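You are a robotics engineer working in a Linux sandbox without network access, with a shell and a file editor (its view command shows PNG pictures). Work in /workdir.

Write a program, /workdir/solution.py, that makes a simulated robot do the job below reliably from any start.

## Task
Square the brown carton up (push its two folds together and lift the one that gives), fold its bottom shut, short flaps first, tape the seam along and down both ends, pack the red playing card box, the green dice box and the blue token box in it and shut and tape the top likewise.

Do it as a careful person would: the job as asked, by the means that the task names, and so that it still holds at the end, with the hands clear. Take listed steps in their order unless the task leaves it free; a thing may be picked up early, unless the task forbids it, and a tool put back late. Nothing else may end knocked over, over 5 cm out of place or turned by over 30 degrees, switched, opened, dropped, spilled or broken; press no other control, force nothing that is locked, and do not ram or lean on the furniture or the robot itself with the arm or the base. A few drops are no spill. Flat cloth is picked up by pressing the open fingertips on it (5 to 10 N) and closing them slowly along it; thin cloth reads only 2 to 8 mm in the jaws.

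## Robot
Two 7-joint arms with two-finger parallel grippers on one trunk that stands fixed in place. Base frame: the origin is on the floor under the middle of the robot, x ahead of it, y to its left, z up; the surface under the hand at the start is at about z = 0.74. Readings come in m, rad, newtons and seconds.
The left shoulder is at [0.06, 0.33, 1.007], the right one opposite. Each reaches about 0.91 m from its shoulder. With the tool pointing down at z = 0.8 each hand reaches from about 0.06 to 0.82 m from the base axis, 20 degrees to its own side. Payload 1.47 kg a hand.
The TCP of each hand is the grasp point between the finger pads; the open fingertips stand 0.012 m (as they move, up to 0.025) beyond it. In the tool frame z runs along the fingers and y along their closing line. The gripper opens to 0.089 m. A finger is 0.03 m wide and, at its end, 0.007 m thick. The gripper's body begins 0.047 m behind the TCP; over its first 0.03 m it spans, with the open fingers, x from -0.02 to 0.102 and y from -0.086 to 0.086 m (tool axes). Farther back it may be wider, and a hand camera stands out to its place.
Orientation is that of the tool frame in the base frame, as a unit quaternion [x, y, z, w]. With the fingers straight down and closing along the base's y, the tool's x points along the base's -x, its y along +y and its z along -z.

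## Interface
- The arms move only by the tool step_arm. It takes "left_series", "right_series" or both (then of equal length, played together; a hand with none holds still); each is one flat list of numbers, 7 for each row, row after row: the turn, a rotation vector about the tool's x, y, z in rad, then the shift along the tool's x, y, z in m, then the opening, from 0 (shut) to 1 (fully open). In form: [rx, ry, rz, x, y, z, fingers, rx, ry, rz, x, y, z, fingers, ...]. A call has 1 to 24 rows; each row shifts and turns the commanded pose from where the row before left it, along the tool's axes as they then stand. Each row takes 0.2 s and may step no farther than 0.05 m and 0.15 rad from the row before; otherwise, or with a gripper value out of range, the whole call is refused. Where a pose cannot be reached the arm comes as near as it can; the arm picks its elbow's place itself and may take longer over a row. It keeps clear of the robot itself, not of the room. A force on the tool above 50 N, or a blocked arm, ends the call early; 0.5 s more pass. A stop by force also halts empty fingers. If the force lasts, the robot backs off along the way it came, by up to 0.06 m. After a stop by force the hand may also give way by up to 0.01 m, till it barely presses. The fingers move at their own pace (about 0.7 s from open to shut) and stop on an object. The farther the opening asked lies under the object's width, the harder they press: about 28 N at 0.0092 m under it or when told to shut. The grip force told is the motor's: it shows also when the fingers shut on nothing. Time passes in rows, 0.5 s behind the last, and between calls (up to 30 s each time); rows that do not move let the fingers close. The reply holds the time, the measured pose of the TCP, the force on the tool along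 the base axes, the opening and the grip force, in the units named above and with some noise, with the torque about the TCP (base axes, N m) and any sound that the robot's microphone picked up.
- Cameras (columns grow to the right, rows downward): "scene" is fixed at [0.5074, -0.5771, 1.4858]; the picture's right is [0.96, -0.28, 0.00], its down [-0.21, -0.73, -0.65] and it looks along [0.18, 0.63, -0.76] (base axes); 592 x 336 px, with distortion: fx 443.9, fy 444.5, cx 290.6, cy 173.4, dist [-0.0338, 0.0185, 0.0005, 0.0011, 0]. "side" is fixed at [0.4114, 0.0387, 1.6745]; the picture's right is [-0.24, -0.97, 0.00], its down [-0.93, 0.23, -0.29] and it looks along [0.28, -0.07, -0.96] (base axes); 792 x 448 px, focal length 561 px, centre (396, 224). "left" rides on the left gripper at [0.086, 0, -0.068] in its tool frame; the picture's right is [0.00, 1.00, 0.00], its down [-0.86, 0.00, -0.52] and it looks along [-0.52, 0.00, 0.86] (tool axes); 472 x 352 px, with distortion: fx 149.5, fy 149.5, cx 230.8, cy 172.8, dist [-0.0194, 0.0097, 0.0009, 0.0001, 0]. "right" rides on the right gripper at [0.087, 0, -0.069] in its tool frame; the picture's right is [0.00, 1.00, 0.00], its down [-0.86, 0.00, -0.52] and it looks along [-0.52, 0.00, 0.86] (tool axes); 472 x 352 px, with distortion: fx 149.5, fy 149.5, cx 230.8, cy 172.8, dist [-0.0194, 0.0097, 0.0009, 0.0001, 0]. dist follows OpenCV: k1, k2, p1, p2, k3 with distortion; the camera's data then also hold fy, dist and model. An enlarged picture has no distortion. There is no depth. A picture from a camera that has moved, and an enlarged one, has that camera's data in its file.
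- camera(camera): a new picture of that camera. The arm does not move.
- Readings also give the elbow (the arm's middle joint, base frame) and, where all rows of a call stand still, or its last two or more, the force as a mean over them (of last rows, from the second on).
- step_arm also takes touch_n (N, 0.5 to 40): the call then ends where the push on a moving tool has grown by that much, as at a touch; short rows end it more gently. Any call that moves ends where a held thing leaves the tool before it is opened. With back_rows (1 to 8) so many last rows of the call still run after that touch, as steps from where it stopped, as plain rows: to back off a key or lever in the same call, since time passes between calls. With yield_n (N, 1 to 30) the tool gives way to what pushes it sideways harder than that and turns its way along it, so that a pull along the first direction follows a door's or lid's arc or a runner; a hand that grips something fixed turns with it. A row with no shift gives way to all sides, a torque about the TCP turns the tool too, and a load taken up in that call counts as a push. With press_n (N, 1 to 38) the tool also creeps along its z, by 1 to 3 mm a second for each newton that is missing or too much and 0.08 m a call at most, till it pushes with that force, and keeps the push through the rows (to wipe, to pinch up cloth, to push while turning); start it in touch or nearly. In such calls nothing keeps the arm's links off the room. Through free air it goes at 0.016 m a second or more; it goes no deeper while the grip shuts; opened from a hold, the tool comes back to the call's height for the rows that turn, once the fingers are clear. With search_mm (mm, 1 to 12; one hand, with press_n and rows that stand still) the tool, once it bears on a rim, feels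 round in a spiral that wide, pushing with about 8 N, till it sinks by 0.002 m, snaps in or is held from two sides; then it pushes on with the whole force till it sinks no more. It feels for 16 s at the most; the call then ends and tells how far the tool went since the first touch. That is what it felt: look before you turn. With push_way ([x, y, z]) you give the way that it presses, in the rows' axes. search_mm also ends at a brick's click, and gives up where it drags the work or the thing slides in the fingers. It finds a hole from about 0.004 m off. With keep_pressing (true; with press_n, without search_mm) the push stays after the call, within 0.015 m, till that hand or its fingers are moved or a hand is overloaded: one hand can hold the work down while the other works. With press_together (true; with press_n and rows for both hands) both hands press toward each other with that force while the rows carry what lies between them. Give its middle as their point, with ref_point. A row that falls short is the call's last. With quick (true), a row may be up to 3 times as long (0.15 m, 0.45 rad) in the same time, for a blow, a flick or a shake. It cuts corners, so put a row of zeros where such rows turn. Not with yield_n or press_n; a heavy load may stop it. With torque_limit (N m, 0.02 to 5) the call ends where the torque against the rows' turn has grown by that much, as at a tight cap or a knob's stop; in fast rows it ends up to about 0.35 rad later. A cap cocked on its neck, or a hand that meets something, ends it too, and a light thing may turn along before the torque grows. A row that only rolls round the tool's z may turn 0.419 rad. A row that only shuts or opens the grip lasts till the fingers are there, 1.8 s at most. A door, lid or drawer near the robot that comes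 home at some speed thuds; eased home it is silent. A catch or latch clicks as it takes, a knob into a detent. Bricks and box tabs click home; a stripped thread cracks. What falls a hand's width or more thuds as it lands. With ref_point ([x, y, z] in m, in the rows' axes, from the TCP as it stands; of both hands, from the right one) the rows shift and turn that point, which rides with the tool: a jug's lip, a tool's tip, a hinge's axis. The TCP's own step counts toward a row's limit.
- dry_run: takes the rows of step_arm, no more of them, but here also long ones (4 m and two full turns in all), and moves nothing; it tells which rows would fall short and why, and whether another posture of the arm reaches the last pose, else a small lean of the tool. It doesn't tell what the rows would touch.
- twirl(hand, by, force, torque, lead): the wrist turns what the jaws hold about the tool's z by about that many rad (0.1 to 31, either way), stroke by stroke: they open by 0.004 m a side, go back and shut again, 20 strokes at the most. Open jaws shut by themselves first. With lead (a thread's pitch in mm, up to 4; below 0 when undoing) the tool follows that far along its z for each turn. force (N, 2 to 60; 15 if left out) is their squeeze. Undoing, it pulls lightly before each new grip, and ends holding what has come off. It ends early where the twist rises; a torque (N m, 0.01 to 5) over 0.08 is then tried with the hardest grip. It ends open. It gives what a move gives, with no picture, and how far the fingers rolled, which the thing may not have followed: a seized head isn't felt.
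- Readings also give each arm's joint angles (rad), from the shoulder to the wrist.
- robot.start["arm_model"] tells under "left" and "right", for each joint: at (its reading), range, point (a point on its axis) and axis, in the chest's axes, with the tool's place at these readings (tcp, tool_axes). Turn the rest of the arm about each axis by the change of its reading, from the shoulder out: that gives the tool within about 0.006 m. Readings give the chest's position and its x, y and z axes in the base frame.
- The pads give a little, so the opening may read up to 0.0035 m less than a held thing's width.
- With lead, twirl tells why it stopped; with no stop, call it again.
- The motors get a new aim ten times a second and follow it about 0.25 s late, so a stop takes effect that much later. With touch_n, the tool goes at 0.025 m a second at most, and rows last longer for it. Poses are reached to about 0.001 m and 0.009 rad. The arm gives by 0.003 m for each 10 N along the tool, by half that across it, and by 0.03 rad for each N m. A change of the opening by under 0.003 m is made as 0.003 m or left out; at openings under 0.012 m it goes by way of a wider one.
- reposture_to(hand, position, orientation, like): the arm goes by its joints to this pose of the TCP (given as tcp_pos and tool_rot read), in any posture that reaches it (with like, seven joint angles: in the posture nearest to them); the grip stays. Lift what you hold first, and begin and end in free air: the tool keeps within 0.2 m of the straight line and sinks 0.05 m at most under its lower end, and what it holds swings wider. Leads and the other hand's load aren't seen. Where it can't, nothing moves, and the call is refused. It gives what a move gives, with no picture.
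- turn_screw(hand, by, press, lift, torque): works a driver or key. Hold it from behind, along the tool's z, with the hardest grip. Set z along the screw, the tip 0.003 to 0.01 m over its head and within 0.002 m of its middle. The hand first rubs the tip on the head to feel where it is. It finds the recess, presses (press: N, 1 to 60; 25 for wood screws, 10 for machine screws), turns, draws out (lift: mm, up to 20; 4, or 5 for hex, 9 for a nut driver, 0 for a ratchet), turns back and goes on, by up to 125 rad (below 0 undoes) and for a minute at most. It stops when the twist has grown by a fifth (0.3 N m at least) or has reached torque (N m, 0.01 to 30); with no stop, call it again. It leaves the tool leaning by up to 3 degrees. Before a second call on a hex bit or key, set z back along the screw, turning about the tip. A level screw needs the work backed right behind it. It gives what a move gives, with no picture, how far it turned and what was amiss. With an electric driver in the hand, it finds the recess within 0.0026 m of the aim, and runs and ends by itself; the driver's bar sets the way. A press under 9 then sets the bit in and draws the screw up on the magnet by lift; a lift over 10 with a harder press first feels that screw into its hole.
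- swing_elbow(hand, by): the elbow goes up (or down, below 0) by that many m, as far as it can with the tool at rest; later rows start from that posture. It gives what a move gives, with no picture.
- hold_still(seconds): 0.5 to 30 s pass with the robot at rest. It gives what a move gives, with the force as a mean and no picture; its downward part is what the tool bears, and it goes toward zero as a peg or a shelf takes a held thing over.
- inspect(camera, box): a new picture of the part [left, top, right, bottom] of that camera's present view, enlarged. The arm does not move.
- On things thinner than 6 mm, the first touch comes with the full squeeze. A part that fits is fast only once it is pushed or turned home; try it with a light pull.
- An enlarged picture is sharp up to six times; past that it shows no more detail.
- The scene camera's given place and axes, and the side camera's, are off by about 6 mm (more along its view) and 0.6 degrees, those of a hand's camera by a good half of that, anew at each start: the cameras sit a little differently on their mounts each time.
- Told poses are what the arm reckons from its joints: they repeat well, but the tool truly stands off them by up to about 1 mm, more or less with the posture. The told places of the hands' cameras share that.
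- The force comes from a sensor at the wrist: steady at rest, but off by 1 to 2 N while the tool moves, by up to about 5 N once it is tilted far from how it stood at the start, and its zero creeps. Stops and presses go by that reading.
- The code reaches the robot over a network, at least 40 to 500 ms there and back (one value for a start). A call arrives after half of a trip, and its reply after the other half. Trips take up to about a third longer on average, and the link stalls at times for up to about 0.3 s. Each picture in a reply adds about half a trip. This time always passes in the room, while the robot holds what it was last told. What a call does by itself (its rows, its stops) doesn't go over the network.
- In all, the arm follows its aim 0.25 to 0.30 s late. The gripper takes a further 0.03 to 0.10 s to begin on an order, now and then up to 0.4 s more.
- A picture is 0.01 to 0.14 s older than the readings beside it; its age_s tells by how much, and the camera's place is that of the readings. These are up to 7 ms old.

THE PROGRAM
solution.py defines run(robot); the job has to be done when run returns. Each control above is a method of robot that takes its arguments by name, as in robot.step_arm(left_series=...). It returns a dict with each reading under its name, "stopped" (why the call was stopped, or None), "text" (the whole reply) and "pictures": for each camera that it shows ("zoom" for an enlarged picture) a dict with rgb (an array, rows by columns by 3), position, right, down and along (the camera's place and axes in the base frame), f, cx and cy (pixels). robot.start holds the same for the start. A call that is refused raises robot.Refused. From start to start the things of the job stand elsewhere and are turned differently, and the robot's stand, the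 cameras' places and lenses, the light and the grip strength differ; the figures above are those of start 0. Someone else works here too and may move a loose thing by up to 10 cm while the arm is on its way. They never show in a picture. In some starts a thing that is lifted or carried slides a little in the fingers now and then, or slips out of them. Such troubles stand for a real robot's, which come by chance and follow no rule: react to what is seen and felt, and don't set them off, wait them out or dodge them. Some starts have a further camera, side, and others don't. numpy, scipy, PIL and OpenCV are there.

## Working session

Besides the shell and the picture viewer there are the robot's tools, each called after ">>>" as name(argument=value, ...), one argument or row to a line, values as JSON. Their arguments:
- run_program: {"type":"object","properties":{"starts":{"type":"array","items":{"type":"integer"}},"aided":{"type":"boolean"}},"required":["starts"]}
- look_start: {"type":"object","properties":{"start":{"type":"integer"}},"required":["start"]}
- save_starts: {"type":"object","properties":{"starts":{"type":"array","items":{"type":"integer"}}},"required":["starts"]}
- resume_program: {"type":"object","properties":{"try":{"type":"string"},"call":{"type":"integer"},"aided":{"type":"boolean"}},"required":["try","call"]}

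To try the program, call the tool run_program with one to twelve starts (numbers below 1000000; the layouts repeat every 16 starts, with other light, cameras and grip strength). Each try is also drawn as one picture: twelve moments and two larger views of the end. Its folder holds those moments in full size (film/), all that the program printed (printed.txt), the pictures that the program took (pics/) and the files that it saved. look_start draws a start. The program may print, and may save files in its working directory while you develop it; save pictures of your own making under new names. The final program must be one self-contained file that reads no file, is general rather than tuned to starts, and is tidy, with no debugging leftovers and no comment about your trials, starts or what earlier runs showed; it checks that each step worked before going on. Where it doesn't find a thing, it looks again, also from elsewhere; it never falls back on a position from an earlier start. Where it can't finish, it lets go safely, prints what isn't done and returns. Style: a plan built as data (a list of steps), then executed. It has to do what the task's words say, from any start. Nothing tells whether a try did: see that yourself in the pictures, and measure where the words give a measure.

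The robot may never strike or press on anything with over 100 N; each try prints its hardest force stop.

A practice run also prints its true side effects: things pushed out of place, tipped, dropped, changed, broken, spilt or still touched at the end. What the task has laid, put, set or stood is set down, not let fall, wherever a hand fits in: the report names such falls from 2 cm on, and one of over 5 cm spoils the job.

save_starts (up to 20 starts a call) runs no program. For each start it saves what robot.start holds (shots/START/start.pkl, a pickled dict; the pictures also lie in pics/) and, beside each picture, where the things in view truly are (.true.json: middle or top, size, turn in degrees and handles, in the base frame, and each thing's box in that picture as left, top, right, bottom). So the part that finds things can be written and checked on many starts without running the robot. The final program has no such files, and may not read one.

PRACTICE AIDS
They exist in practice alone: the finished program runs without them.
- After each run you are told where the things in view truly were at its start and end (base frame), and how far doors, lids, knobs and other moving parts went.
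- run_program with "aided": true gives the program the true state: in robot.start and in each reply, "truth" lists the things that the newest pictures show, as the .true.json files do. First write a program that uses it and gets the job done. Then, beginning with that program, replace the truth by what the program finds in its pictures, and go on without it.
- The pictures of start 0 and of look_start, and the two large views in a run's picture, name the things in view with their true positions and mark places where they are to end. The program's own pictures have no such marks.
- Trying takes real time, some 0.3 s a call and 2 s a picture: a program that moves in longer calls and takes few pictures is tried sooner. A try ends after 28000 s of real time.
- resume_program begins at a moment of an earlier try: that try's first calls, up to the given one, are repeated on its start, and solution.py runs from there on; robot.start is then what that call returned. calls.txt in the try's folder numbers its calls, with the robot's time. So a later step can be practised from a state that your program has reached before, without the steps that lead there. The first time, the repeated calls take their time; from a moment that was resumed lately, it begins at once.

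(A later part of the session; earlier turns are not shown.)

```bash
cd /workdir; cat src/c_sight.py src/d_survey.py src/e_rig.py
```

```text
# ---------------------------------------------------------------------------- pictures

class View:
    """A picture, the geometry of the camera that took it, and the blocks that stood in its way."""

    def __init__(self, rgb, position, axes, focal, centre, in_the_way=()):
        self.rgb = rgb
        self.position = np.asarray(position, float)
        self.axes = np.asarray(axes, float)
        self.focal = focal
        self.centre = np.asarray(centre, float)
        self.in_the_way = list(in_the_way)

    @classmethod
    def of(cls, picture):
        return cls(picture["rgb"], picture["position"], [picture[key] for key in ("right", "down", "along")],
                   picture["f"], (picture["cx"] - 0.5, picture["cy"] - 0.5))

    @property
    def size(self):
        return np.array(self.rgb.shape[1::-1])

    def placed(self, rot, shift):
        return View(self.rgb, rot @ self.position + shift, self.axes @ rot.T, self.focal, self.centre,
                    [block.placed(rot, shift) for block in self.in_the_way])

    def project(self, points):
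        local = (np.asarray(points) - self.position) @ self.axes.T
        return self.centre + self.focal * local[..., :2] / np.maximum(local[..., 2:], 1e-3)

    def scale(self, point):
        return self.focal / np.linalg.norm(point - self.position)

    def shows(self, points, blocks=()):
        pixels = self.project(points)
        seen = np.all((pixels > 2) & (pixels < self.size - 3), -1)
        for block in (*self.in_the_way, *blocks):
            seen &= ~block.hides(points, self.position)
        return seen

    @cached_property
    def tones(self):
        """Brightness, red against green, and green against blue, all as logarithms."""
        red, green, blue = np.log(cv2.GaussianBlur(np.float32(self.rgb), (0, 0), 0.7) + 10).transpose(2, 0, 1)
        return np.dstack([(red + 2 * green + blue) / 4, red - green, green - blue])

    @cached_property
    def unhidden(self):
        """One for the pixels that show none of the blocks in the way, zero for the others."""
        pixels = np.stack(np.meshgrid(*(np.arange(1, side, 4) for side in self.size)), -1)
        rays = np.dstack([(pixels - self.centre) / self.focal, np.ones(pixels.shape[:2])]) @ self.axes
        free = np.ones(pixels.shape[:2], np.float32)
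        for block in self.in_the_way:
            free[block.hides(self.position + rays, self.position)] = 0
        return cv2.resize(cv2.erode(free, None), self.rgb.shape[1::-1])

    def tones_at(self, points):
        return sample(self.tones, self.project(points))

    def edge_maps(self, blur):
        """For each of twelve directions, how near each pixel is to an edge that runs across it."""
        tones = cv2.GaussianBlur(self.tones * EDGE_WEIGHTS, (0, 0), 0.8)
        right, down = cv2.Scharr(tones, -1, 1, 0) / 32, cv2.Scharr(tones, -1, 0, 1) / 32
        slopes = [np.linalg.norm(right * np.float32(cos(a)) + down * np.float32(sin(a)), axis=-1) for a in range(0, 180, 15)]
        disc = cv2.getStructuringElement(cv2.MORPH_ELLIPSE, (2 * int(blur) + 1,) * 2)
        maps = [np.maximum(slope - 1.5 * slopes[index - 6], 0) for index, slope in enumerate(slopes)]
        maps = [cv2.GaussianBlur(cv2.dilate(edge / (edge + 0.03), disc), (0, 0), blur / 2 + 0.5) for edge in maps]
        return np.array([edge - cv2.GaussianBlur(edge, (0, 0), 4 * blur + 8) / 2 - 0.08 for edge in maps]) * self.unhidden


EDGE_WEIGHTS = np.float32([1.0, 2.0, 1.0])


def sample(image, pixels):
    flat = np.float32(pixels).reshape(len(pixels), -1, 2)
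    return cv2.remap(image, flat, None, cv2.INTER_LINEAR, borderMode=cv2.BORDER_REPLICATE).reshape(*pixels.shape[:-1], -1)


class Fit(NamedTuple):
    """A thing as it was found: its place, the angles that give its shape, and how much of its outline was there."""
    place: Place
    angles: np.ndarray
    support: float


class Outline:
    """The edges of a thing's blocks, to be matched with the edges in pictures."""

    def __init__(self, build, angles=(), spacing=0.008):
        self.build = build
        self.angles = np.array(angles, float)
        outlines = [block.outline(spacing) for block in build(*angles)]
        self.owner = np.concatenate([[index] * len(points) for index, (points, _) in enumerate(outlines)]).astype(int)
        self.points, self.tangents = (np.concatenate(part) for part in zip(*outlines))

    def placed(self, place, angles):
        """The blocks, the points and the edges' directions in the base frame."""
        blocks = stood(self.build(*angles), place)
        centres, axes = (np.array([getattr(block, part) for block in blocks])[self.owner] for part in ("centre", "axes"))
        return blocks, centres + np.einsum("nij,nj->ni", axes, self.points), np.einsum("nij,nj->ni", axes, self.tangents)

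    def scores(self, views, maps, place, angles, shifts):
        """How well the outline lies on edges, for each of some shifts."""
        blocks, points, tangents = self.placed(place, angles)
        scores = np.zeros(len(shifts))
        for view, edges in zip(views, maps):
            own = ~np.any([block.hides(points, view.position) for block in blocks], 0)
            normals = edge_normals(view, points[own], tangents[own])
            bins = np.round(np.degrees(np.arctan2(normals[:, 1], normals[:, 0])) / 15).astype(int) % 12
            pixels = np.round(view.project(points[own] + shifts[:, None])).astype(int)
            inside = np.all((pixels >= 0) & (pixels < view.size), -1)
            column, row = np.clip(pixels, 0, view.size - 1).transpose(2, 0, 1)
            scores += (edges[bins, row, column] * inside).sum(1)
        return scores

    def search(self, views, guess, reach, turn, step=0.004, turn_step=3):
        """The best place on a grid around a guess."""
        offsets = np.arange(-reach, reach + step / 2, step)
        shifts = np.array([(x, y, 0) for x in offsets for y in offsets])
        maps = [view.edge_maps(step / 2 * view.scale(guess.at())) for view in views]
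        best = (-np.inf, guess)
        for yaw in guess.yaw + np.arange(-turn, turn + turn_step / 2, turn_step):
            scores = self.scores(views, maps, guess._replace(yaw=yaw), self.angles, shifts)
            x, y, _ = shifts[scores.argmax()]
            best = max(best, (scores.max(), Place(guess.x + x, guess.y + y, yaw)))
        return best[1]

    def bend(self, views, place, choices):
        """The best angles, tried one at a time from the choices for each."""
        maps = [view.edge_maps(0.002 * view.scale(place.at())) for view in views]
        angles = list(self.angles)
        for index, values in choices.items():
            angles[index] = max(values, key=lambda value: self.scores(
                views, maps, place, angles[:index] + [value] + angles[index + 1:], np.zeros((1, 3)))[0])
        return angles

    def matches(self, view, place, angles, window):
        """Which points are in view, and for those the nearest clear edge: its pixel, normal and weight."""
        blocks, points, tangents = self.placed(place, angles)
        seen = np.flatnonzero(view.shows(points, blocks))
        if not len(seen):
            return seen, np.zeros((0, 2)), np.zeros((0, 2)), np.zeros(0)
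        pixels, normals = view.project(points[seen]), edge_normals(view, points[seen], tangents[seen])
        spread = max(1.5, window * view.scale(place.at()))
        offsets = np.arange(-np.ceil(2 * spread) - 1, np.ceil(2 * spread) + 1.1, 0.5)
        lines = pixels[:, None] + offsets[:, None] * normals[:, None]
        tones = sum(sample(view.tones, lines + side * normals[:, None, ::-1] * (1, -1)) for side in (-1.5, 0, 1.5)) / 3
        slope = np.linalg.norm((tones[:, 2:] - tones[:, :-2]) * EDGE_WEIGHTS, axis=-1)
        before, here, after = slope[:, :-2], slope[:, 1:-1], slope[:, 2:]
        clear = (here >= before) * (here > after) * here ** 2 / (here ** 2 + 0.04 ** 2) * here ** 0.25
        pick = np.arange(len(seen)), (clear * np.exp(-(offsets[2:-2] / spread) ** 2 / 2)).argmax(1)
        peak = 0.25 * (after[pick] - before[pick]) / np.maximum(2 * here[pick] - before[pick] - after[pick], 1e-6)
        found = offsets[2:-2][pick[1]] + np.clip(peak, -0.25, 0.25)
        return seen, pixels + found[:, None] * normals, normals, (clear[pick] > 0) * here[pick] ** 2 / (here[pick] ** 2 + 0.03 ** 2)

    def refine(self, views, place, angles=None, windows=(0.004, 0.003, 0.002, 0.001, 0.001)):
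        """Moves and bends the outline onto the nearest edges."""
        state = np.r_[place, self.angles if angles is None else angles]
        units = np.r_[0.001, 0.001, 0.5, np.ones(len(state) - 3)]
        for window in windows:
            matched = [self.matches(view, Place(*state[:3]), state[3:], window) for view in views]

            def misses(change):
                trial = state + change * units
                points = self.placed(Place(*trial[:3]), trial[3:])[1]
                return np.concatenate([((view.project(points[seen]) - pixels) * normals).sum(1)
                                       for view, (seen, pixels, normals, _) in zip(views, matched)])

            weights = np.concatenate([match[3] for match in matched])
            miss = misses(0)
            slopes = np.array([misses(change) - miss for change in np.eye(len(state))]).T
            change = np.zeros(len(state))
            for scale in (4, 2, 1, 1):
                trust = weights / (1 + ((miss + slopes @ change) / scale) ** 2)
                change = -np.linalg.solve(slopes.T @ (slopes * trust[:, None]) + 0.05 * np.eye(len(state)), slopes.T @ (trust * miss))
            state = state + change * units
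        support = np.sum(weights * (np.abs(miss + slopes @ change) < 1.5)) / max(len(weights), 30)
        return Fit(Place(*state[:3]), state[3:], support)


def edge_normals(view, points, tangents):
    along = view.project(points + 0.001 * tangents) - view.project(points)
    return along[:, ::-1] * (1, -1) / (np.linalg.norm(along, axis=1, keepdims=True) + 1e-9)


def corrected(view, pose, error):
    """A view from a hand's camera, given how far that camera sits off its told place in the tool's axes."""
    rot = turn_matrix(pose.rot @ error[3:])
    return View(view.rgb, view.position + pose.rot @ error[:3], view.axes @ rot.T, view.focal, view.centre, view.in_the_way)


def mount_errors(shots, outline):
    """The errors of the hand cameras' mounts, from shots (hand, pose, view, fit) of one thing at rest."""
    matched = [outline.matches(view, fit.place, fit.angles, 0.001) for _, _, view, fit in shots]
    usual = np.tile([0.0025] * 3 + [0.004] * 3, (2, 1))
    first = shots[0][3]

    def misses(state):
        errors = dict(zip(HANDS, state[3:].reshape(2, 6) * usual))
        points = outline.placed(Place(*(first.place + state[:3] * (0.001, 0.001, 0.5))), first.angles)[1]
        parts = [0.25 * weights * ((corrected(view, pose, errors[hand]).project(points[seen]) - pixels) * normals).sum(1)
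                 for (hand, pose, view, _), (seen, pixels, normals, weights) in zip(shots, matched)]
        return np.concatenate([*parts, 0.5 * state[3:]])

    state = least_squares(misses, np.zeros(15), loss="soft_l1", f_scale=0.3, diff_step=1e-3).x
    return dict(zip(HANDS, state[3:].reshape(2, 6) * usual))


# ---------------------------------------------------------------------------- the view from above

CELL = 0.004
REDNESS, BROWNNESS = np.array([0, 1, -1]), np.array([0, 1, 1])


class Look(NamedTuple):
    """How a thing looks from above: its hue, its full contrast in that hue, its height, its patches and its symmetry."""
    hue: np.ndarray
    contrast: float
    height: float
    patches: tuple
    period: float


LOOKS = {"carton": Look(-REDNESS, 0.25, 0.01, ((0, 0, 0.17, 0.114),), 180),
         "gun": Look(REDNESS, 0.6, 0.05, ((*GUN_HANDLE[:2], 0.064, 0.0105), (*GUN_ROLL[:2], 0.031, 0.031)), 360),
         **{colour: Look(np.array(hue), contrast, BOXES[colour][2], ((0, 0, BOXES[colour][0] / 2, BOXES[colour][1] / 2),), 180)
            for colour, hue, contrast in (("red", REDNESS, 0.9), ("green", (0, -1, 0.5), 1.2), ("blue", (0, -0.4, -1), 1.4))}}


def level_grid(place, reach, height):
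    offsets = np.arange(-round(reach / CELL), round(reach / CELL) + 1) * CELL
    return place.at(height=height) + offsets[:, None, None] * place.along + offsets[None, :, None] * place.across


def hue_map(view, grid, hue, blocks=()):
    """A hue over a grid of points, counted from its usual value there, and where the view shows the grid."""
    seen = view.shows(grid.reshape(-1, 3), blocks).reshape(grid.shape[:2])
    values = view.tones_at(grid) @ hue
    return np.float32((values - (np.median(values[seen]) if seen.any() else 0)) * seen), np.float32(seen)


def spot(views, look, guess, reach, blocks=()):
    """The place within reach of a guess where a thing stands out best from its surroundings, and by what share of its contrast."""
    size = max(np.hypot(abs(x) + a, abs(y) + b) for x, y, a, b in look.patches) + 0.02
    grid = level_grid(guess._replace(yaw=0), reach + size, look.height)
    maps = [hue_map(view, grid, look.hue, blocks) for view in views]
    maps = [(np.clip(values / look.contrast, -0.5, 1), seen) for values, seen in maps]
    within = np.linalg.norm(grid - guess.at(), axis=-1) < reach + 0.02
    best = (-np.inf, guess)
    for yaw in np.arange(0, look.period, 10):
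        local = Place(0, 0, yaw).local(level_grid(Place(0, 0, 0), size, 0))
        outside = np.min([np.maximum(abs(local[..., 0] - x) - a, abs(local[..., 1] - y) - b) for x, y, a, b in look.patches], 0)
        kernels = [np.float32(part / part.sum()) for part in (outside < 0, (outside > 0.003) & (outside < 0.02))]
        total, count = 0, 0
        for values, seen in maps:
            (inner, inner_seen), (outer, outer_seen) = (
                [cv2.filter2D(image, -1, kernel, borderType=cv2.BORDER_CONSTANT) for image in (values, seen)] for kernel in kernels)
            weight = np.minimum(inner_seen, outer_seen) ** 2
            total = total + weight * (inner / (inner_seen + 1e-3) - outer / (outer_seen + 1e-3))
            count = count + weight
        scores = total / np.maximum(count, 0.8) * within
        best = max(best, (scores.max(), Place(*grid.reshape(-1, 3)[scores.argmax(), :2], yaw)))
    return best[::-1]


def border(views, start, reach, span, slide, rise):
    """The middle of the clearest straight border ahead of a place at which wood begins (rise 1) or ends (rise -1)."""
    best = (-np.inf, start)
    ahead, aside = np.arange(0, reach, CELL), np.arange(-span / 2 - slide, span / 2 + slide, 2 * CELL)
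    for turn in np.arange(-24, 25, 2):
        place = start.shifted(turn=turn)
        grid = place.at() + ahead[:, None, None] * place.along + aside[None, :, None] * place.across
        total, count = 0, 0
        for values, seen in (hue_map(view, grid, BROWNNESS) for view in views):
            both = seen[4:] * seen[:-4]
            total = total + np.clip(rise * (values[4:] - values[:-4]), -0.4, 0.4) * both
            count = count + both
        scores = uniform_filter(total / np.maximum(count, 1), (3, int(span / 2 / CELL)), mode="constant")
        row, column = np.unravel_index(scores.argmax(), scores.shape)
        best = max(best, (scores.max(), place.shifted(ahead[row + 2], aside[column])))
    return best[::-1]


# ---------------------------------------------------------------------------- the robot

class Rig:
    """The robot: it takes its hands along paths of poses, and pictures with their cameras."""

    def __init__(self, robot):
        self.robot = robot
        self.reading = dict(robot.start)
        self.arms = {hand: Arm(hand, robot.start["arm_model"][hand], np.array(robot.start["chest position"])) for hand in HANDS}
        self.aim = {hand: self.measured(hand, 1.0) for hand in HANDS}
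        self.lens = {hand: View.of(robot.start["pictures"][hand]).placed(pose.rot.T, -pose.pos @ pose.rot)
                     for hand, pose in self.aim.items()}
        self.mount_error = {hand: np.zeros(6) for hand in HANDS}
        self.holding = dict.fromkeys(HANDS)
        self.sounds = []

    def call(self, name, **arguments):
        reply = getattr(self.robot, name)(**arguments)
        self.reading.update(reply)
        for line in re.findall(r"heard: (.*)", reply["text"]):
            self.sounds += re.findall(r"\w+", line)
        return reply

    def measured(self, hand, grip=None):
        rot = Rotation.from_quat(self.reading[hand + "_tool_rot"]).as_matrix()
        return Pose(np.array(self.reading[hand + "_tcp_pos"]), rot, self.aim[hand].grip if grip is None else grip)

    def force(self, hand):
        return np.array(self.reading[hand + "_wrist_force"])

    def width(self, hand):
        return self.reading[hand + "_gripper_width"]

    def joints(self, hand):
        return np.array(self.reading[hand + "_joint angles"])

    def move(self, step=0.04, turn=0.13, rest=0, touch=None, **ways):
        """Takes hands through their poses, in time with each other. True where a touch ended the move."""
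        ways = {hand: way if isinstance(way, list) else [way] for hand, way in ways.items()}
        paths = {hand: [self.aim[hand]] for hand in ways}
        for goals in zip(*ways.values()):
            legs = [(path, path[-1], goal.pos - path[-1].pos, turn_vector(path[-1].rot.T @ goal.rot), goal.grip)
                    for path, goal in zip(paths.values(), goals)]
            count = int(np.ceil(max(max(np.linalg.norm(shift) / step, np.linalg.norm(twist) / turn, 1.0)
                                    for _, _, shift, twist, _ in legs) - 1e-6))
            for path, start, shift, twist, grip in legs:
                path += [Pose(start.pos + shift * share, start.rot @ turn_matrix(twist * share), grip)
                         for share in np.arange(1, count + 1) / count]
        return self.play({hand: path[1:] + path[-1:] * rest for hand, path in paths.items()}, touch)

    def play(self, paths, touch):
        arguments = {"touch_n": touch} if touch else {}
        while any(paths.values()):
            for hand, path in paths.items():
                rows = []
                for pose in path[:24]:
                    last, self.aim[hand] = self.aim[hand], pose
                    rows += [*turn_vector(last.rot.T @ pose.rot), *(pose.pos - last.pos) @ last.rot, pose.grip]
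                arguments[hand + "_series"] = [float(number) for number in rows]
            reply = self.call("step_arm", **arguments)
            stop = reply["stopped"]
            if stop or "out of reach" in reply["text"]:
                self.aim.update({hand: self.measured(hand) for hand in paths})
                if not stop:
                    raise Failure("a hand cannot reach its place")
                if "held thing left" not in stop:
                    if touch and "touch" in stop:
                        return True
                    raise Failure("the arm was stopped: " + stop)
                if any(self.holding[hand] for hand in paths):
                    raise Failure("what the hand held has slipped out")
                row = re.search(r"row (\d+)", stop)
                done = int(row.group(1)) if row else 24
                return self.move(step=0.02, touch=touch, **{hand: path[done:] or path[-1:] for hand, path in paths.items()})
            paths = {hand: path[24:] for hand, path in paths.items()}
        return False

    def shift(self, hand, by, **options):
        return self.move(**{hand: self.aim[hand].moved(by)}, **options)

    def grip(self, **openings):
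        self.move(**{hand: self.aim[hand].opened(grip) for hand, grip in openings.items()})

    def settle(self, *hands):
        """In free air: takes the measured pose as the start of the next move, which then makes up for any drift."""
        self.aim.update({hand: self.measured(hand) for hand in hands})

    def reposture(self, hand, pose, swivel=15):
        """In free air: goes to a pose by the joints, with the elbow swung out and the wrist clear of its stops."""
        arm = self.arms[hand]
        joints = arm.posture(pose, swivel, self.joints(hand) * (1, 1, 1, 1, 0, 0, 0) + (0, 0, 0, 0, 0, 1.5, 0))
        if joints is None:
            raise Failure("a hand cannot reach its place")
        start = self.joints(hand)
        for parts in (1, 2, 4):
            try:
                for share in np.arange(1, parts + 1) / parts:
                    like = start + share * (joints - start)
                    pos, rot = (pose.pos, pose.rot) if share == 1 else arm.forward(like)[:2]
                    pos = np.r_[pos[:2], max(pos[2], min(pose.pos[2], self.aim[hand].pos[2]))]
                    stop = self.call("reposture_to", hand=hand, position=pos.tolist(), like=like.tolist(),
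                                     orientation=Rotation.from_matrix(rot).as_quat().tolist())["stopped"]
                    self.settle(hand)
                    if stop:
                        raise Failure("the arm was stopped: " + stop)
                return
            except self.robot.Refused:
                start = self.joints(hand)
        raise Failure("the arm finds no way to its next posture")

    def rise(self, height, hands=HANDS):
        """Takes hands straight up to a height over the table, if they are lower."""
        low = {hand: self.arms[hand].within_reach(self.aim[hand].moved((TABLE + height - self.aim[hand].pos[2]) * Z))
               for hand in hands if self.aim[hand].pos[2] < TABLE + height - 0.01}
        if low:
            self.move(**low)

    def picture(self, hand, points=None, margin=0.0):
        """A new picture from a hand's camera, enlarged to show the given points with a margin around them."""
        poses = {each: self.measured(each, self.width(each) / FULL_OPENING) for each in HANDS}
        lens = self.lens[hand].placed(poses[hand].rot, poses[hand].pos)
        low, high = np.zeros(2), lens.size
        if points is not None:
            pixels = lens.project(np.concatenate([points + margin * way for way in (X, Y, -X, -Y)]))
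            low = np.clip(pixels.min(0) - 4, 0, lens.size - 60)
            high = np.clip(pixels.max(0) + 4, low + 60, lens.size)
        view = View.of(self.call("inspect", camera=hand, box=[int(edge) for edge in (*low, *high)])["pictures"]["zoom"])
        view.in_the_way = [block for pose in poses.values() for block in hand_blocks(pose)[1:]]
        return corrected(view, poses[hand], self.mount_error[hand])
```

```bash
cd /workdir; cat src/f_paths.py src/g_bench.py src/h_room.py; cat dev/build.py dev/harness.py dev/x_survey.py dev/off.py dev/ed.py
```

```text
# ---------------------------------------------------------------------------- poses at the carton

def series(pairs):
    """Pairs of poses, one after the other, as a list for each hand."""
    return {hand: [pair[hand] for pair in pairs] for hand in HANDS}


def beside(place, height):
    """Both hands open above the carton's ends, their cameras looking at it."""
    return {hand: Pose(place.at(0.15 * side, 0, height), leaning(side * place.along, 15), 1.0) for hand, side in SIDE.items()}


def at_fold(flat, hand, along, height, tilt):
    """The inner corner of the shut fingertips at a point, measured from the middle of the wall that lies on the table."""
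    rot = leaning(SIDE[hand] * flat.along, tilt)
    return Pose(flat.at(along - WIDTH / 2, 0, height) - rot @ (-0.015, 0, tip_length(0)), rot, 0.0)


def on_rising_fold(flat, square, bite, lift=0.0, tilt=0.0):
    """The right hand on the fold that rises, with the walls opened to an angle."""
    return at_fold(flat, "right", LENGTH / 2 + WIDTH * cos(square) - bite, 0.0015 + lift + WIDTH * sin(square), tilt)


def clamping(place, height, rolled, hold, gap, grip=0.35):
    """Both hands on the carton's ends, `hold` (toward the robot, up) off its middle, its top rolled away by an angle."""
    spin = turn_matrix(-np.radians(rolled) * place.along)
    middle = place.at(height=height) + spin @ (hold[1] * Z - hold[0] * place.across)
    wrist = spin @ (Z * cos(58) - place.across * sin(58))
    return {hand: touching(middle + side * END * place.along, side * place.along,
                           tool_axes(-side * place.along * cos(38) - wrist * sin(38), wrist), grip, gap)
            for hand, side in SIDE.items()}


def on_flap(hinge, out, fold, reach, rot, grip, gap=0.0, face=1):
    """Fingertips on the outer face (or the inner one, -1) of a flap that is folded in by an angle."""
    return touching(hinge + reach * (Z * cos(fold) - out * sin(fold)), face * (out * cos(fold) + Z * sin(fold)),
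                    rot, grip, BOARD / 2 + gap)


def on_short_flaps(place, stance, fold, gap=0.0, reach=0.045):
    tilt = np.interp(fold, (90, 150), (20, 10))
    return {hand: on_flap(place.at(side * (END - BOARD / 2), 0, MIDDLE[stance] + SHORT_HINGE), side * place.along,
                          fold, reach, leaning(side * place.along, tilt), 0.45, gap)
            for hand, side in SIDE.items()}


def on_long_flaps(place, stance, folds, gap=0.0, reach=0.045, face=1, tilt=32):
    """The left hand on the near flap and the right hand on the far one."""
    return {hand: on_flap(place.at(0, side * (FLANK - BOARD / 2), MIDDLE[stance] + LONG_HINGE), side * place.across,
                          fold, reach, leaning(side * place.along, tilt), 0.0, gap, face)
            for (hand, side), fold in zip(SIDE.items(), np.broadcast_to(folds, 2))}


def on_lid(place, stance, along, across, bearing, grip, gap):
    """The left hand's fingertips on the shut flaps, the wrist low and turned to the far side by a bearing."""
    return touching(place.at(along, across, MIDDLE[stance] + LID), Z, leaning(heading(place.yaw + 180 - bearing), 50), grip, gap)


def on_gun(place, lift=0.0, grip=0.55):
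    """The right hand on the handle of the lying gun, tilted so that the handle's tail bears against its body."""
    return Pose(place.at(-0.055, GUN_HANDLE[1], GUN_MIDDLE + 0.0025 + lift), leaning(-place.along, 46, place.along), grip)


def taping(place, stance, held, along, height, lean):
    """The right hand with the gun's roller at a point over the lid, the handle leaning the way it goes, to the left."""
    nose = -Z * cos(lean) + place.along * sin(lean)
    rot = np.column_stack([nose, np.cross(nose, place.across), -place.across]) @ held.rot.T
    return Pose(place.at(along, 0, MIDDLE[stance] + LID + height) - rot @ held.pos, rot, 0.0)


SEAM_HOLD = (-0.06, 0.0, 0)      # along, across and bearing of the left hand: on both flaps,
SIDE_HOLD = (-0.075, 0.061, 25)  # and out of the gun's way


# ---------------------------------------------------------------------------- what is known of the table

NEAR, RIGHT, FAR, LEFT = 1, 2, 3, 4  # the upper flaps among the carton's angles, which begin with that of its walls


class Bench:
    """Where the things are and what state the carton is in, kept up to date by looking."""

    def __init__(self, rig):
        self.rig = rig
        self.places = {}
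        self.front = None        # the table's front edge, heading into the table
        self.leftmost = None     # how far to the left along that edge the table is known to go
        self.stance = "lying"
        self.angles = np.array([2.0, 0, 0, 0, 0])
        self.lower = 0           # the fold of the lower flaps
        self.packed = []

    @property
    def carton(self):
        return self.places["carton"]

    @property
    def top(self):
        """The height of the carton's highest point."""
        return edge_points(self.blocks("carton"), 0.03)[:, 2].max() - TABLE

    def shape(self, name):
        if name == "carton":
            return carton_blocks(self.stance, self.angles[0], self.angles[1:], self.lower)
        return {"gun": gun_blocks, "leaflet": leaflet_blocks}.get(name, lambda: box_blocks(name))()

    def blocks(self, *names):
        return [block for name in names if name in self.places for block in stood(self.shape(name), self.places[name])]

    def others(self, *names):
        return self.blocks(*(name for name in self.places if name not in names and name not in self.packed))

    def overviews(self):
        """Pictures of the whole table from high up, each time with two more from elsewhere."""
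        views = []
        self.rig.rise(0.35)
        for x, left, right in ((0.47, 0.04, -0.55), (0.56, 0.14, -0.38), (0.40, -0.06, -0.66)):
            for hand, y in (("right", right), ("left", left)):
                if not self.rig.holding[hand]:
                    self.rig.reposture(hand, Pose(np.array([x, y, TABLE + 0.37]), tool_axes(-Z, -SIDE[hand] * Y), 1.0))
                    self.rig.grip(**{hand: 1.0})
            views += [self.rig.picture(hand) for hand in HANDS if not self.rig.holding[hand]]
            yield views

    def sight(self, name, hand, reaches=(0.025, 0.15)):
        """Looks for the gun or a box near its known place, from where the hand is. True if it is there."""
        look, outline = LOOKS[name], Outline(lambda: self.shape(name), spacing=0.005)
        for reach in reaches:
            views = [self.rig.picture(hand, edge_points(self.blocks(name), 0.02), reach + 0.02)]
            place, contrast = spot(views, look, self.places[name], reach, self.blocks(*{"gun", "red"} - {name}))
            fit = outline.refine(views, outline.search(views, place, 0.012, 12 if name == "gun" else 90, 0.003, 4))
            if contrast > 0.17 and fit.support > 0.5:
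                self.places[name] = fit.place
                return True
        return False

    def seek(self, names):
        """Looks all over the table for the gun or for boxes."""
        missing = list(names)
        for views in self.overviews():
            for name in list(missing):
                self.places[name] = spot(views, LOOKS[name], Place(0.55, -0.25, 0), 0.65, self.blocks(*{"gun"} - {name}))[0]
                free = [hand for hand in HANDS if not self.rig.holding[hand]]
                if self.sight(name, min(free, key=lambda hand: abs(self.rig.aim[hand].pos[1] - self.places[name].y)), (0.025,)):
                    missing.remove(name)
            if not missing:
                return views
        raise Failure("not found: " + ", ".join(missing))

    def fit_carton(self, views, reach, turn, choices):
        """Matches the carton with pictures. The angles that have choices are measured, the others kept."""
        def build(*free):
            angles = self.angles.copy()
            angles[list(choices)] = free
            return carton_blocks(self.stance, angles[0], angles[1:], self.lower)

        coarse, fine = (Outline(build, self.angles[list(choices)], spacing) for spacing in (0.014, 0.008))
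        place = self.carton if reach < 0.03 else coarse.search(views, self.carton, reach, turn, 0.008, 5)
        place = coarse.search(views, place, 0.02, 12)
        if choices:
            coarse.angles = coarse.bend(views, place, dict(enumerate(choices.values())))
            place = coarse.search(views, place, 0.008, 3, 0.002, 1.5)
            coarse.angles = coarse.bend(views, place, dict(enumerate(choices.values())))
        return fine.refine(views, place, coarse.angles)

    def sight_carton(self, hands=HANDS, choices=None):
        """Looks for the carton near its known place, from where the hands are. True if it is there."""
        choices = choices or {}
        for reach, turn in ((0.02, 12), (0.13, 40)):
            views = [self.rig.picture(hand, edge_points(self.blocks("carton"), 0.03), reach) for hand in hands]
            fit = self.fit_carton(views, reach, turn, choices)
            if fit.support > 0.45:
                self.places["carton"] = fit.place
                self.angles[list(choices)] = fit.angles
                return True
        return False

    def stand_by(self, hands=HANDS, rise=0.0):
        """Takes hands to their places above the carton's ends."""
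        height = max(self.top, 0.12) + 0.08 + rise
        poses = beside(self.carton._replace(yaw=np.clip(self.carton.yaw, -115, -70)), height)
        self.rig.rise(height - 0.03, hands)
        self.rig.move(**{hand: self.rig.arms[hand].within_reach(poses[hand]) for hand in hands})
        self.rig.settle(*hands)

    def view_carton(self, hands=HANDS, choices=None):
        """Measures the carton from above its ends, if need be from higher up."""
        for rise in (0.0, 0.1):
            self.stand_by(hands, rise)
            if self.sight_carton(hands, choices):
                return self.carton
        raise Failure("the carton is not to be seen as it should stand")

    def confirm(self, name, hands=HANDS):
        """A last look before touching a thing."""
        before = self.places[name]
        seen = self.sight_carton(hands) if name == "carton" else self.sight(name, hands[0])
        after = self.places[name]
        if not seen or before.distance(after) > 0.008 or abs(wrap(after.yaw - before.yaw, 90)) > 6:
            raise Moved(f"the {name} is not where it was")
        self.places[name] = before


# ---------------------------------------------------------------------------- choosing where to work

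def lacking(value, needed, unit_of_cost):
    return np.sum((np.maximum(needed - np.asarray(value), 0) / unit_of_cost) ** 2)


def cheapest(cost, start, reach, turn):
    """The place of least cost around a start, on ever finer grids."""
    for share in (1, 0.3, 0.1):
        steps = np.linspace(-share, share, 7)
        start = min((Place(start.x + x * reach, start.y + y * reach, start.yaw + yaw * turn)
                     for x in steps for y in steps for yaw in (steps[::2] if turn else [0])), key=cost)
    return start


def strain(rig, pairs):
    """The cost of poses that stretch the arms."""
    return lacking([FULL_STRETCH - rig.arms[hand].stretch(pose) for pair in pairs for hand, pose in pair.items()], 0.03, 0.012)


def crowding(bench, footprint, wanted):
    """The cost, as a function of its place, of bringing a footprint of blocks near the things on the table."""
    things = [(edge_points(bench.blocks(name), 0.012), 0.01 if name in BOXES else 0.005)
              for name in bench.places if name != "carton" and name not in bench.packed]
    return lambda place: sum(lacking(clearance(place.local(points), footprint), wanted, weight) for points, weight in things)


def overhang(bench, points, wanted):
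    """The cost of points that are not well on the table."""
    depth, left, _ = bench.front.local(points).T
    return lacking(depth, wanted, 0.008) + lacking(bench.leftmost - left, 0.0, 0.01)


def handy_yaw(rig, place):
    """The carton's heading that suits the right arm's wrist when it tapes."""
    return 0.8 * yaw_of(place.at() - rig.arms["right"].shoulder) - 97


def squaring_cost(bench):
    """The cost, as a function of the flat carton's place, of squaring it there."""
    room = crowding(bench, [Block(np.array([-0.017, 0, 0]), (0.187, 0.116, 0.06)), Block(0.005 * X, (0.21, 0.02, 0.06))], 0.02)

    def cost(flat):
        pairs = [{"left": at_fold(flat, "left", -0.08, 0, 5), "right": on_rising_fold(flat, 135, 0)},
                 {"right": on_rising_fold(flat, 0, 0)}, clamping(flat.shifted(-WIDTH / 2), FLANK, 0, (0.02, 0.04), 0)]
        return (room(flat) + strain(bench.rig, pairs) + ((flat.yaw + 90) / 15) ** 2 + ((flat.x - 0.5) / 0.08) ** 2
                + overhang(bench, flat.world([(-0.17, -0.05, 0), (0.17, -0.05, 0)]), 0.04))
    return cost


def work_place(bench):
    """Where the standing carton is best folded, taped and packed."""
    room = crowding(bench, [Block(np.zeros(3), (END + 0.02, 0.125, 0.06)), Block(np.array([0, 0, 0.2]), (0.3, 0.16, 0.1))], 0.03)

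    def cost(place):
        pairs = [{"left": on_lid(place, "on flaps", *SIDE_HOLD, 0, 0.02)}, clamping(place, 0.14, 90, (0.02, 0.04), 0.02),
                 on_long_flaps(place, "on flaps", 0, 0.02, 0.1), on_short_flaps(place, "on flaps", 150)]
        return (room(place) + strain(bench.rig, pairs) + ((place.yaw - handy_yaw(bench.rig, place)) / 5) ** 2
                + ((place.x - 0.5) / 0.06) ** 2 + ((place.y + 0.17) / 0.15) ** 2
                + overhang(bench, place.world([(-END, -FLANK, 0), (END, -FLANK, 0)]), 0.04))
    return cheapest(cost, Place(0.5, -0.2, -85), 0.18, 18)
"""usage: build.py [final] | [scratch.py] [key=value ...]   -> /workdir/solution.py"""
import sys,glob
src=''.join(open(f).read() for f in sorted(glob.glob('/workdir/src/*.py')))
args=sys.argv[1:]
if args!=['final']:
    cfg=dict(a.split('=',1) for a in args if '=' in a)
    src+='\n\nCFG=%r\n'%cfg+open('/workdir/dev/harness.py').read()
    for a in args:
        if '=' not in a: src+='\n'+open('/workdir/dev/'+a).read()
open('/workdir/solution.py','w').write(src); compile(src,'solution.py','exec')
import pickle, os, sys, time
np.set_printoptions(precision=4, suppress=True, linewidth=170)
TRUTH={}; SEEN={}; COUNT=[0]; SHOTS=[]
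def _note(r):
    for t in r.get('truth') or []:
        k=t['name'].replace('brown carton ',''); TRUTH[k]=t; SEEN[k]=COUNT[0]
_call=Rig.call
def _call2(s,name,**a):
    r=_call(s,name,**a); COUNT[0]+=1; _note(r)
    extra=[l for l in r['text'].split('\n') if not l.startswith(('t:','left_','right_','chest','left joints','right joints','stops so far'))] if name in('step_arm','reposture_to','swing_elbow') else []
    if extra: print('    TEXT',COUNT[0],' | '.join(extra)[:260])
    return r
Rig.call=_call2
def keep(tag,views,**more):
    """save views with the truth for offline work"""
    pickle.dump(dict(tag=tag,views=[dict(v.__dict__,pose=tuple(v.pose)) for v in views],truth={k:t for k,t in TRUTH.items() if SEEN[k]>=COUNT[0]-len(views)},all=dict(TRUTH),**more),open('shot_%04d_%s.pkl'%(COUNT[0],tag),'wb'))
def run(robot):
    rig=Rig(robot); _note(robot.start)
    P=dict(left=Pose(np.array([0.48,0.02,1.12]),tool_axes(-Z,Y),1.0),right=Pose(np.array([0.48,-0.48,1.12]),tool_axes(-Z,-Y),1.0))
    rig.move(**{h:rig.aim[h].moved(Z*(1.1-rig.aim[h].pos[2])) for h in HANDS})
    for h in ('right','left'): rig.reposture(h,P[h],near=[0.3*SIDE[h],-0.3,-0.5*SIDE[h],2,0,1.3,0])
    keep('survey',[rig.picture(h) for h in HANDS],body={h:robot.start['pictures'][h]['rgb'] for h in HANDS})
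    T=TRUTH['left wall']; u=np.cross(Z,T['axis']); u=unit(u*[1,1,0]); F=TRUTH['front bottom flap']; u=-unit(np.array(F['axis'])*[1,1,0]); o=np.array(F['pivot'])+0.0455*np.cross(Z,u)
    c=Place(o[0],o[1],yaw_of(u))
    m=c.at(0.07); m[0]=min(m[0],0.55); V=[]
    for turn,z,d in ((40,0.32,0.13),(0,0.2,0.13),(-40,0.32,0.13)):
        rig.move(**{h:Pose(m-SIDE[h]*d*Y+z*Z,tool_axes(-Z,heading(-SIDE[h]*(90+turn))),1.0) for h in HANDS})
        V+=[rig.picture(h,[c.at(a,b) for a in(-.1,.24) for b in(-.116,.116)],0.02) for h in HANDS]
    keep('flat',V)
    rig.move(right=Pose(np.array([0.48,-0.48,1.08]),tool_axes(-Z,-Y),1.0),left=Pose(np.array([0.48,0.02,1.08]),tool_axes(-Z,Y),1.0))
    T=TRUTH['red tape gun']; g=Place(*T['centre'][:2],T['yaw'])
    rig.move(right=Pose(g.at(-0.055,-0.016,0.0315+0.15),tool_axes(-Z*cos(46)+g.along*sin(46),g.along),0.55))
    keep('gun',[rig.picture('right',[g.at(a,b,0.03) for a in(-.16,.16) for b in(-.065,.065)],0.02)])
    for k in ('red playing card box','green dice box','blue token box'):
        p=np.array(TRUTH[k]['centre']); rig.move(left=Pose(np.array([min(p[0],0.58),p[1],0.92]),tool_axes(-Z,Y),1.0))
        keep(k.split()[0],[rig.picture('left',[p],0.08)])
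    print(rig.reading['t'])
"""offline helpers: from off import *"""
import glob,pickle,time,sys
exec(''.join(open(f).read() for f in sorted(glob.glob('/workdir/src/*.py'))))
np.set_printoptions(precision=4, suppress=True, linewidth=170)
def load(f):
    d=pickle.load(open(f,'rb')); V=[]
    for v in d['views']:
        if 'in_the_way' in v: w=View(v['rgb'],v['position'],v['axes'],v['focal'],v['centre'],[Block(*b) for b in v['in_the_way']])
        else: w=View(v['rgb'],v['position'],v['axes'],v['focal'],v['centre']-0.5,hand_blocks(Pose(*v['pose'])))
        w.pose=Pose(*v['pose']); w.hand=v.get('hand'); V.append(w)
    d['views']=V; return d
def shots(pat): return sorted(glob.glob('/workdir/runs/'+pat+'.pkl'))
def tplace(T,k):
    if k=='flat':
        if 'brown carton' in T: k='brown carton'
        else:
            p=Place(*T['inside']['top'][:2],T['inside']['yaw']); return p.shifted(0,0.0395)
    k={'red':'red playing card box','green':'green dice box','blue':'blue token box','gun':'red tape gun'}.get(k,k)
    return Place(*T[k]['centre'][:2],T[k]['yaw'])
def err(a,b,per=360): return '%5.1f %5.1f %5.1f'%(1e3*(a.x-b.x),1e3*(a.y-b.y),wrap(a.yaw-b.yaw,per))
def draw(view,o=None,place=None,angles=None,k=2,col=(0,255,255)):
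    im=cv2.resize(np.ascontiguousarray(view.rgb[...,::-1]).astype(np.uint8),None,fx=k,fy=k,interpolation=cv2.INTER_CUBIC)
    if o is not None:
        B,P,_=o.placed(place,o.angles if angles is None else angles)
        for p in view.project(P[view.shows(P,B)]): cv2.circle(im,tuple(int(x) for x in np.round(((p+0.5)*k-0.5)*16)),16,col,-1,cv2.LINE_AA,4)
    return im
def mont(ims,cols=2,out='/workdir/m.png'):
    h=max(i.shape[0] for i in ims); w=max(i.shape[1] for i in ims); R=(len(ims)+cols-1)//cols; M=np.zeros((h*R,w*cols,3),np.uint8)
    for n,i in enumerate(ims): M[n//cols*h:n//cols*h+i.shape[0],n%cols*w:n%cols*w+i.shape[1]]=i
    cv2.imwrite(out,M)
cv2.setNumThreads(1)
def sub(f,a,b):
    s=open('/workdir/src/'+f).read(); assert a in s,(f,a); open('/workdir/src/'+f,'w').write(s.replace(a,b))
def cut(f,a,z,b):
    s=open('/workdir/src/'+f).read(); i=s.index(a); j=s.index(z,i) if z else len(s); open('/workdir/src/'+f,'w').write(s[:i]+b+s[j:])
```

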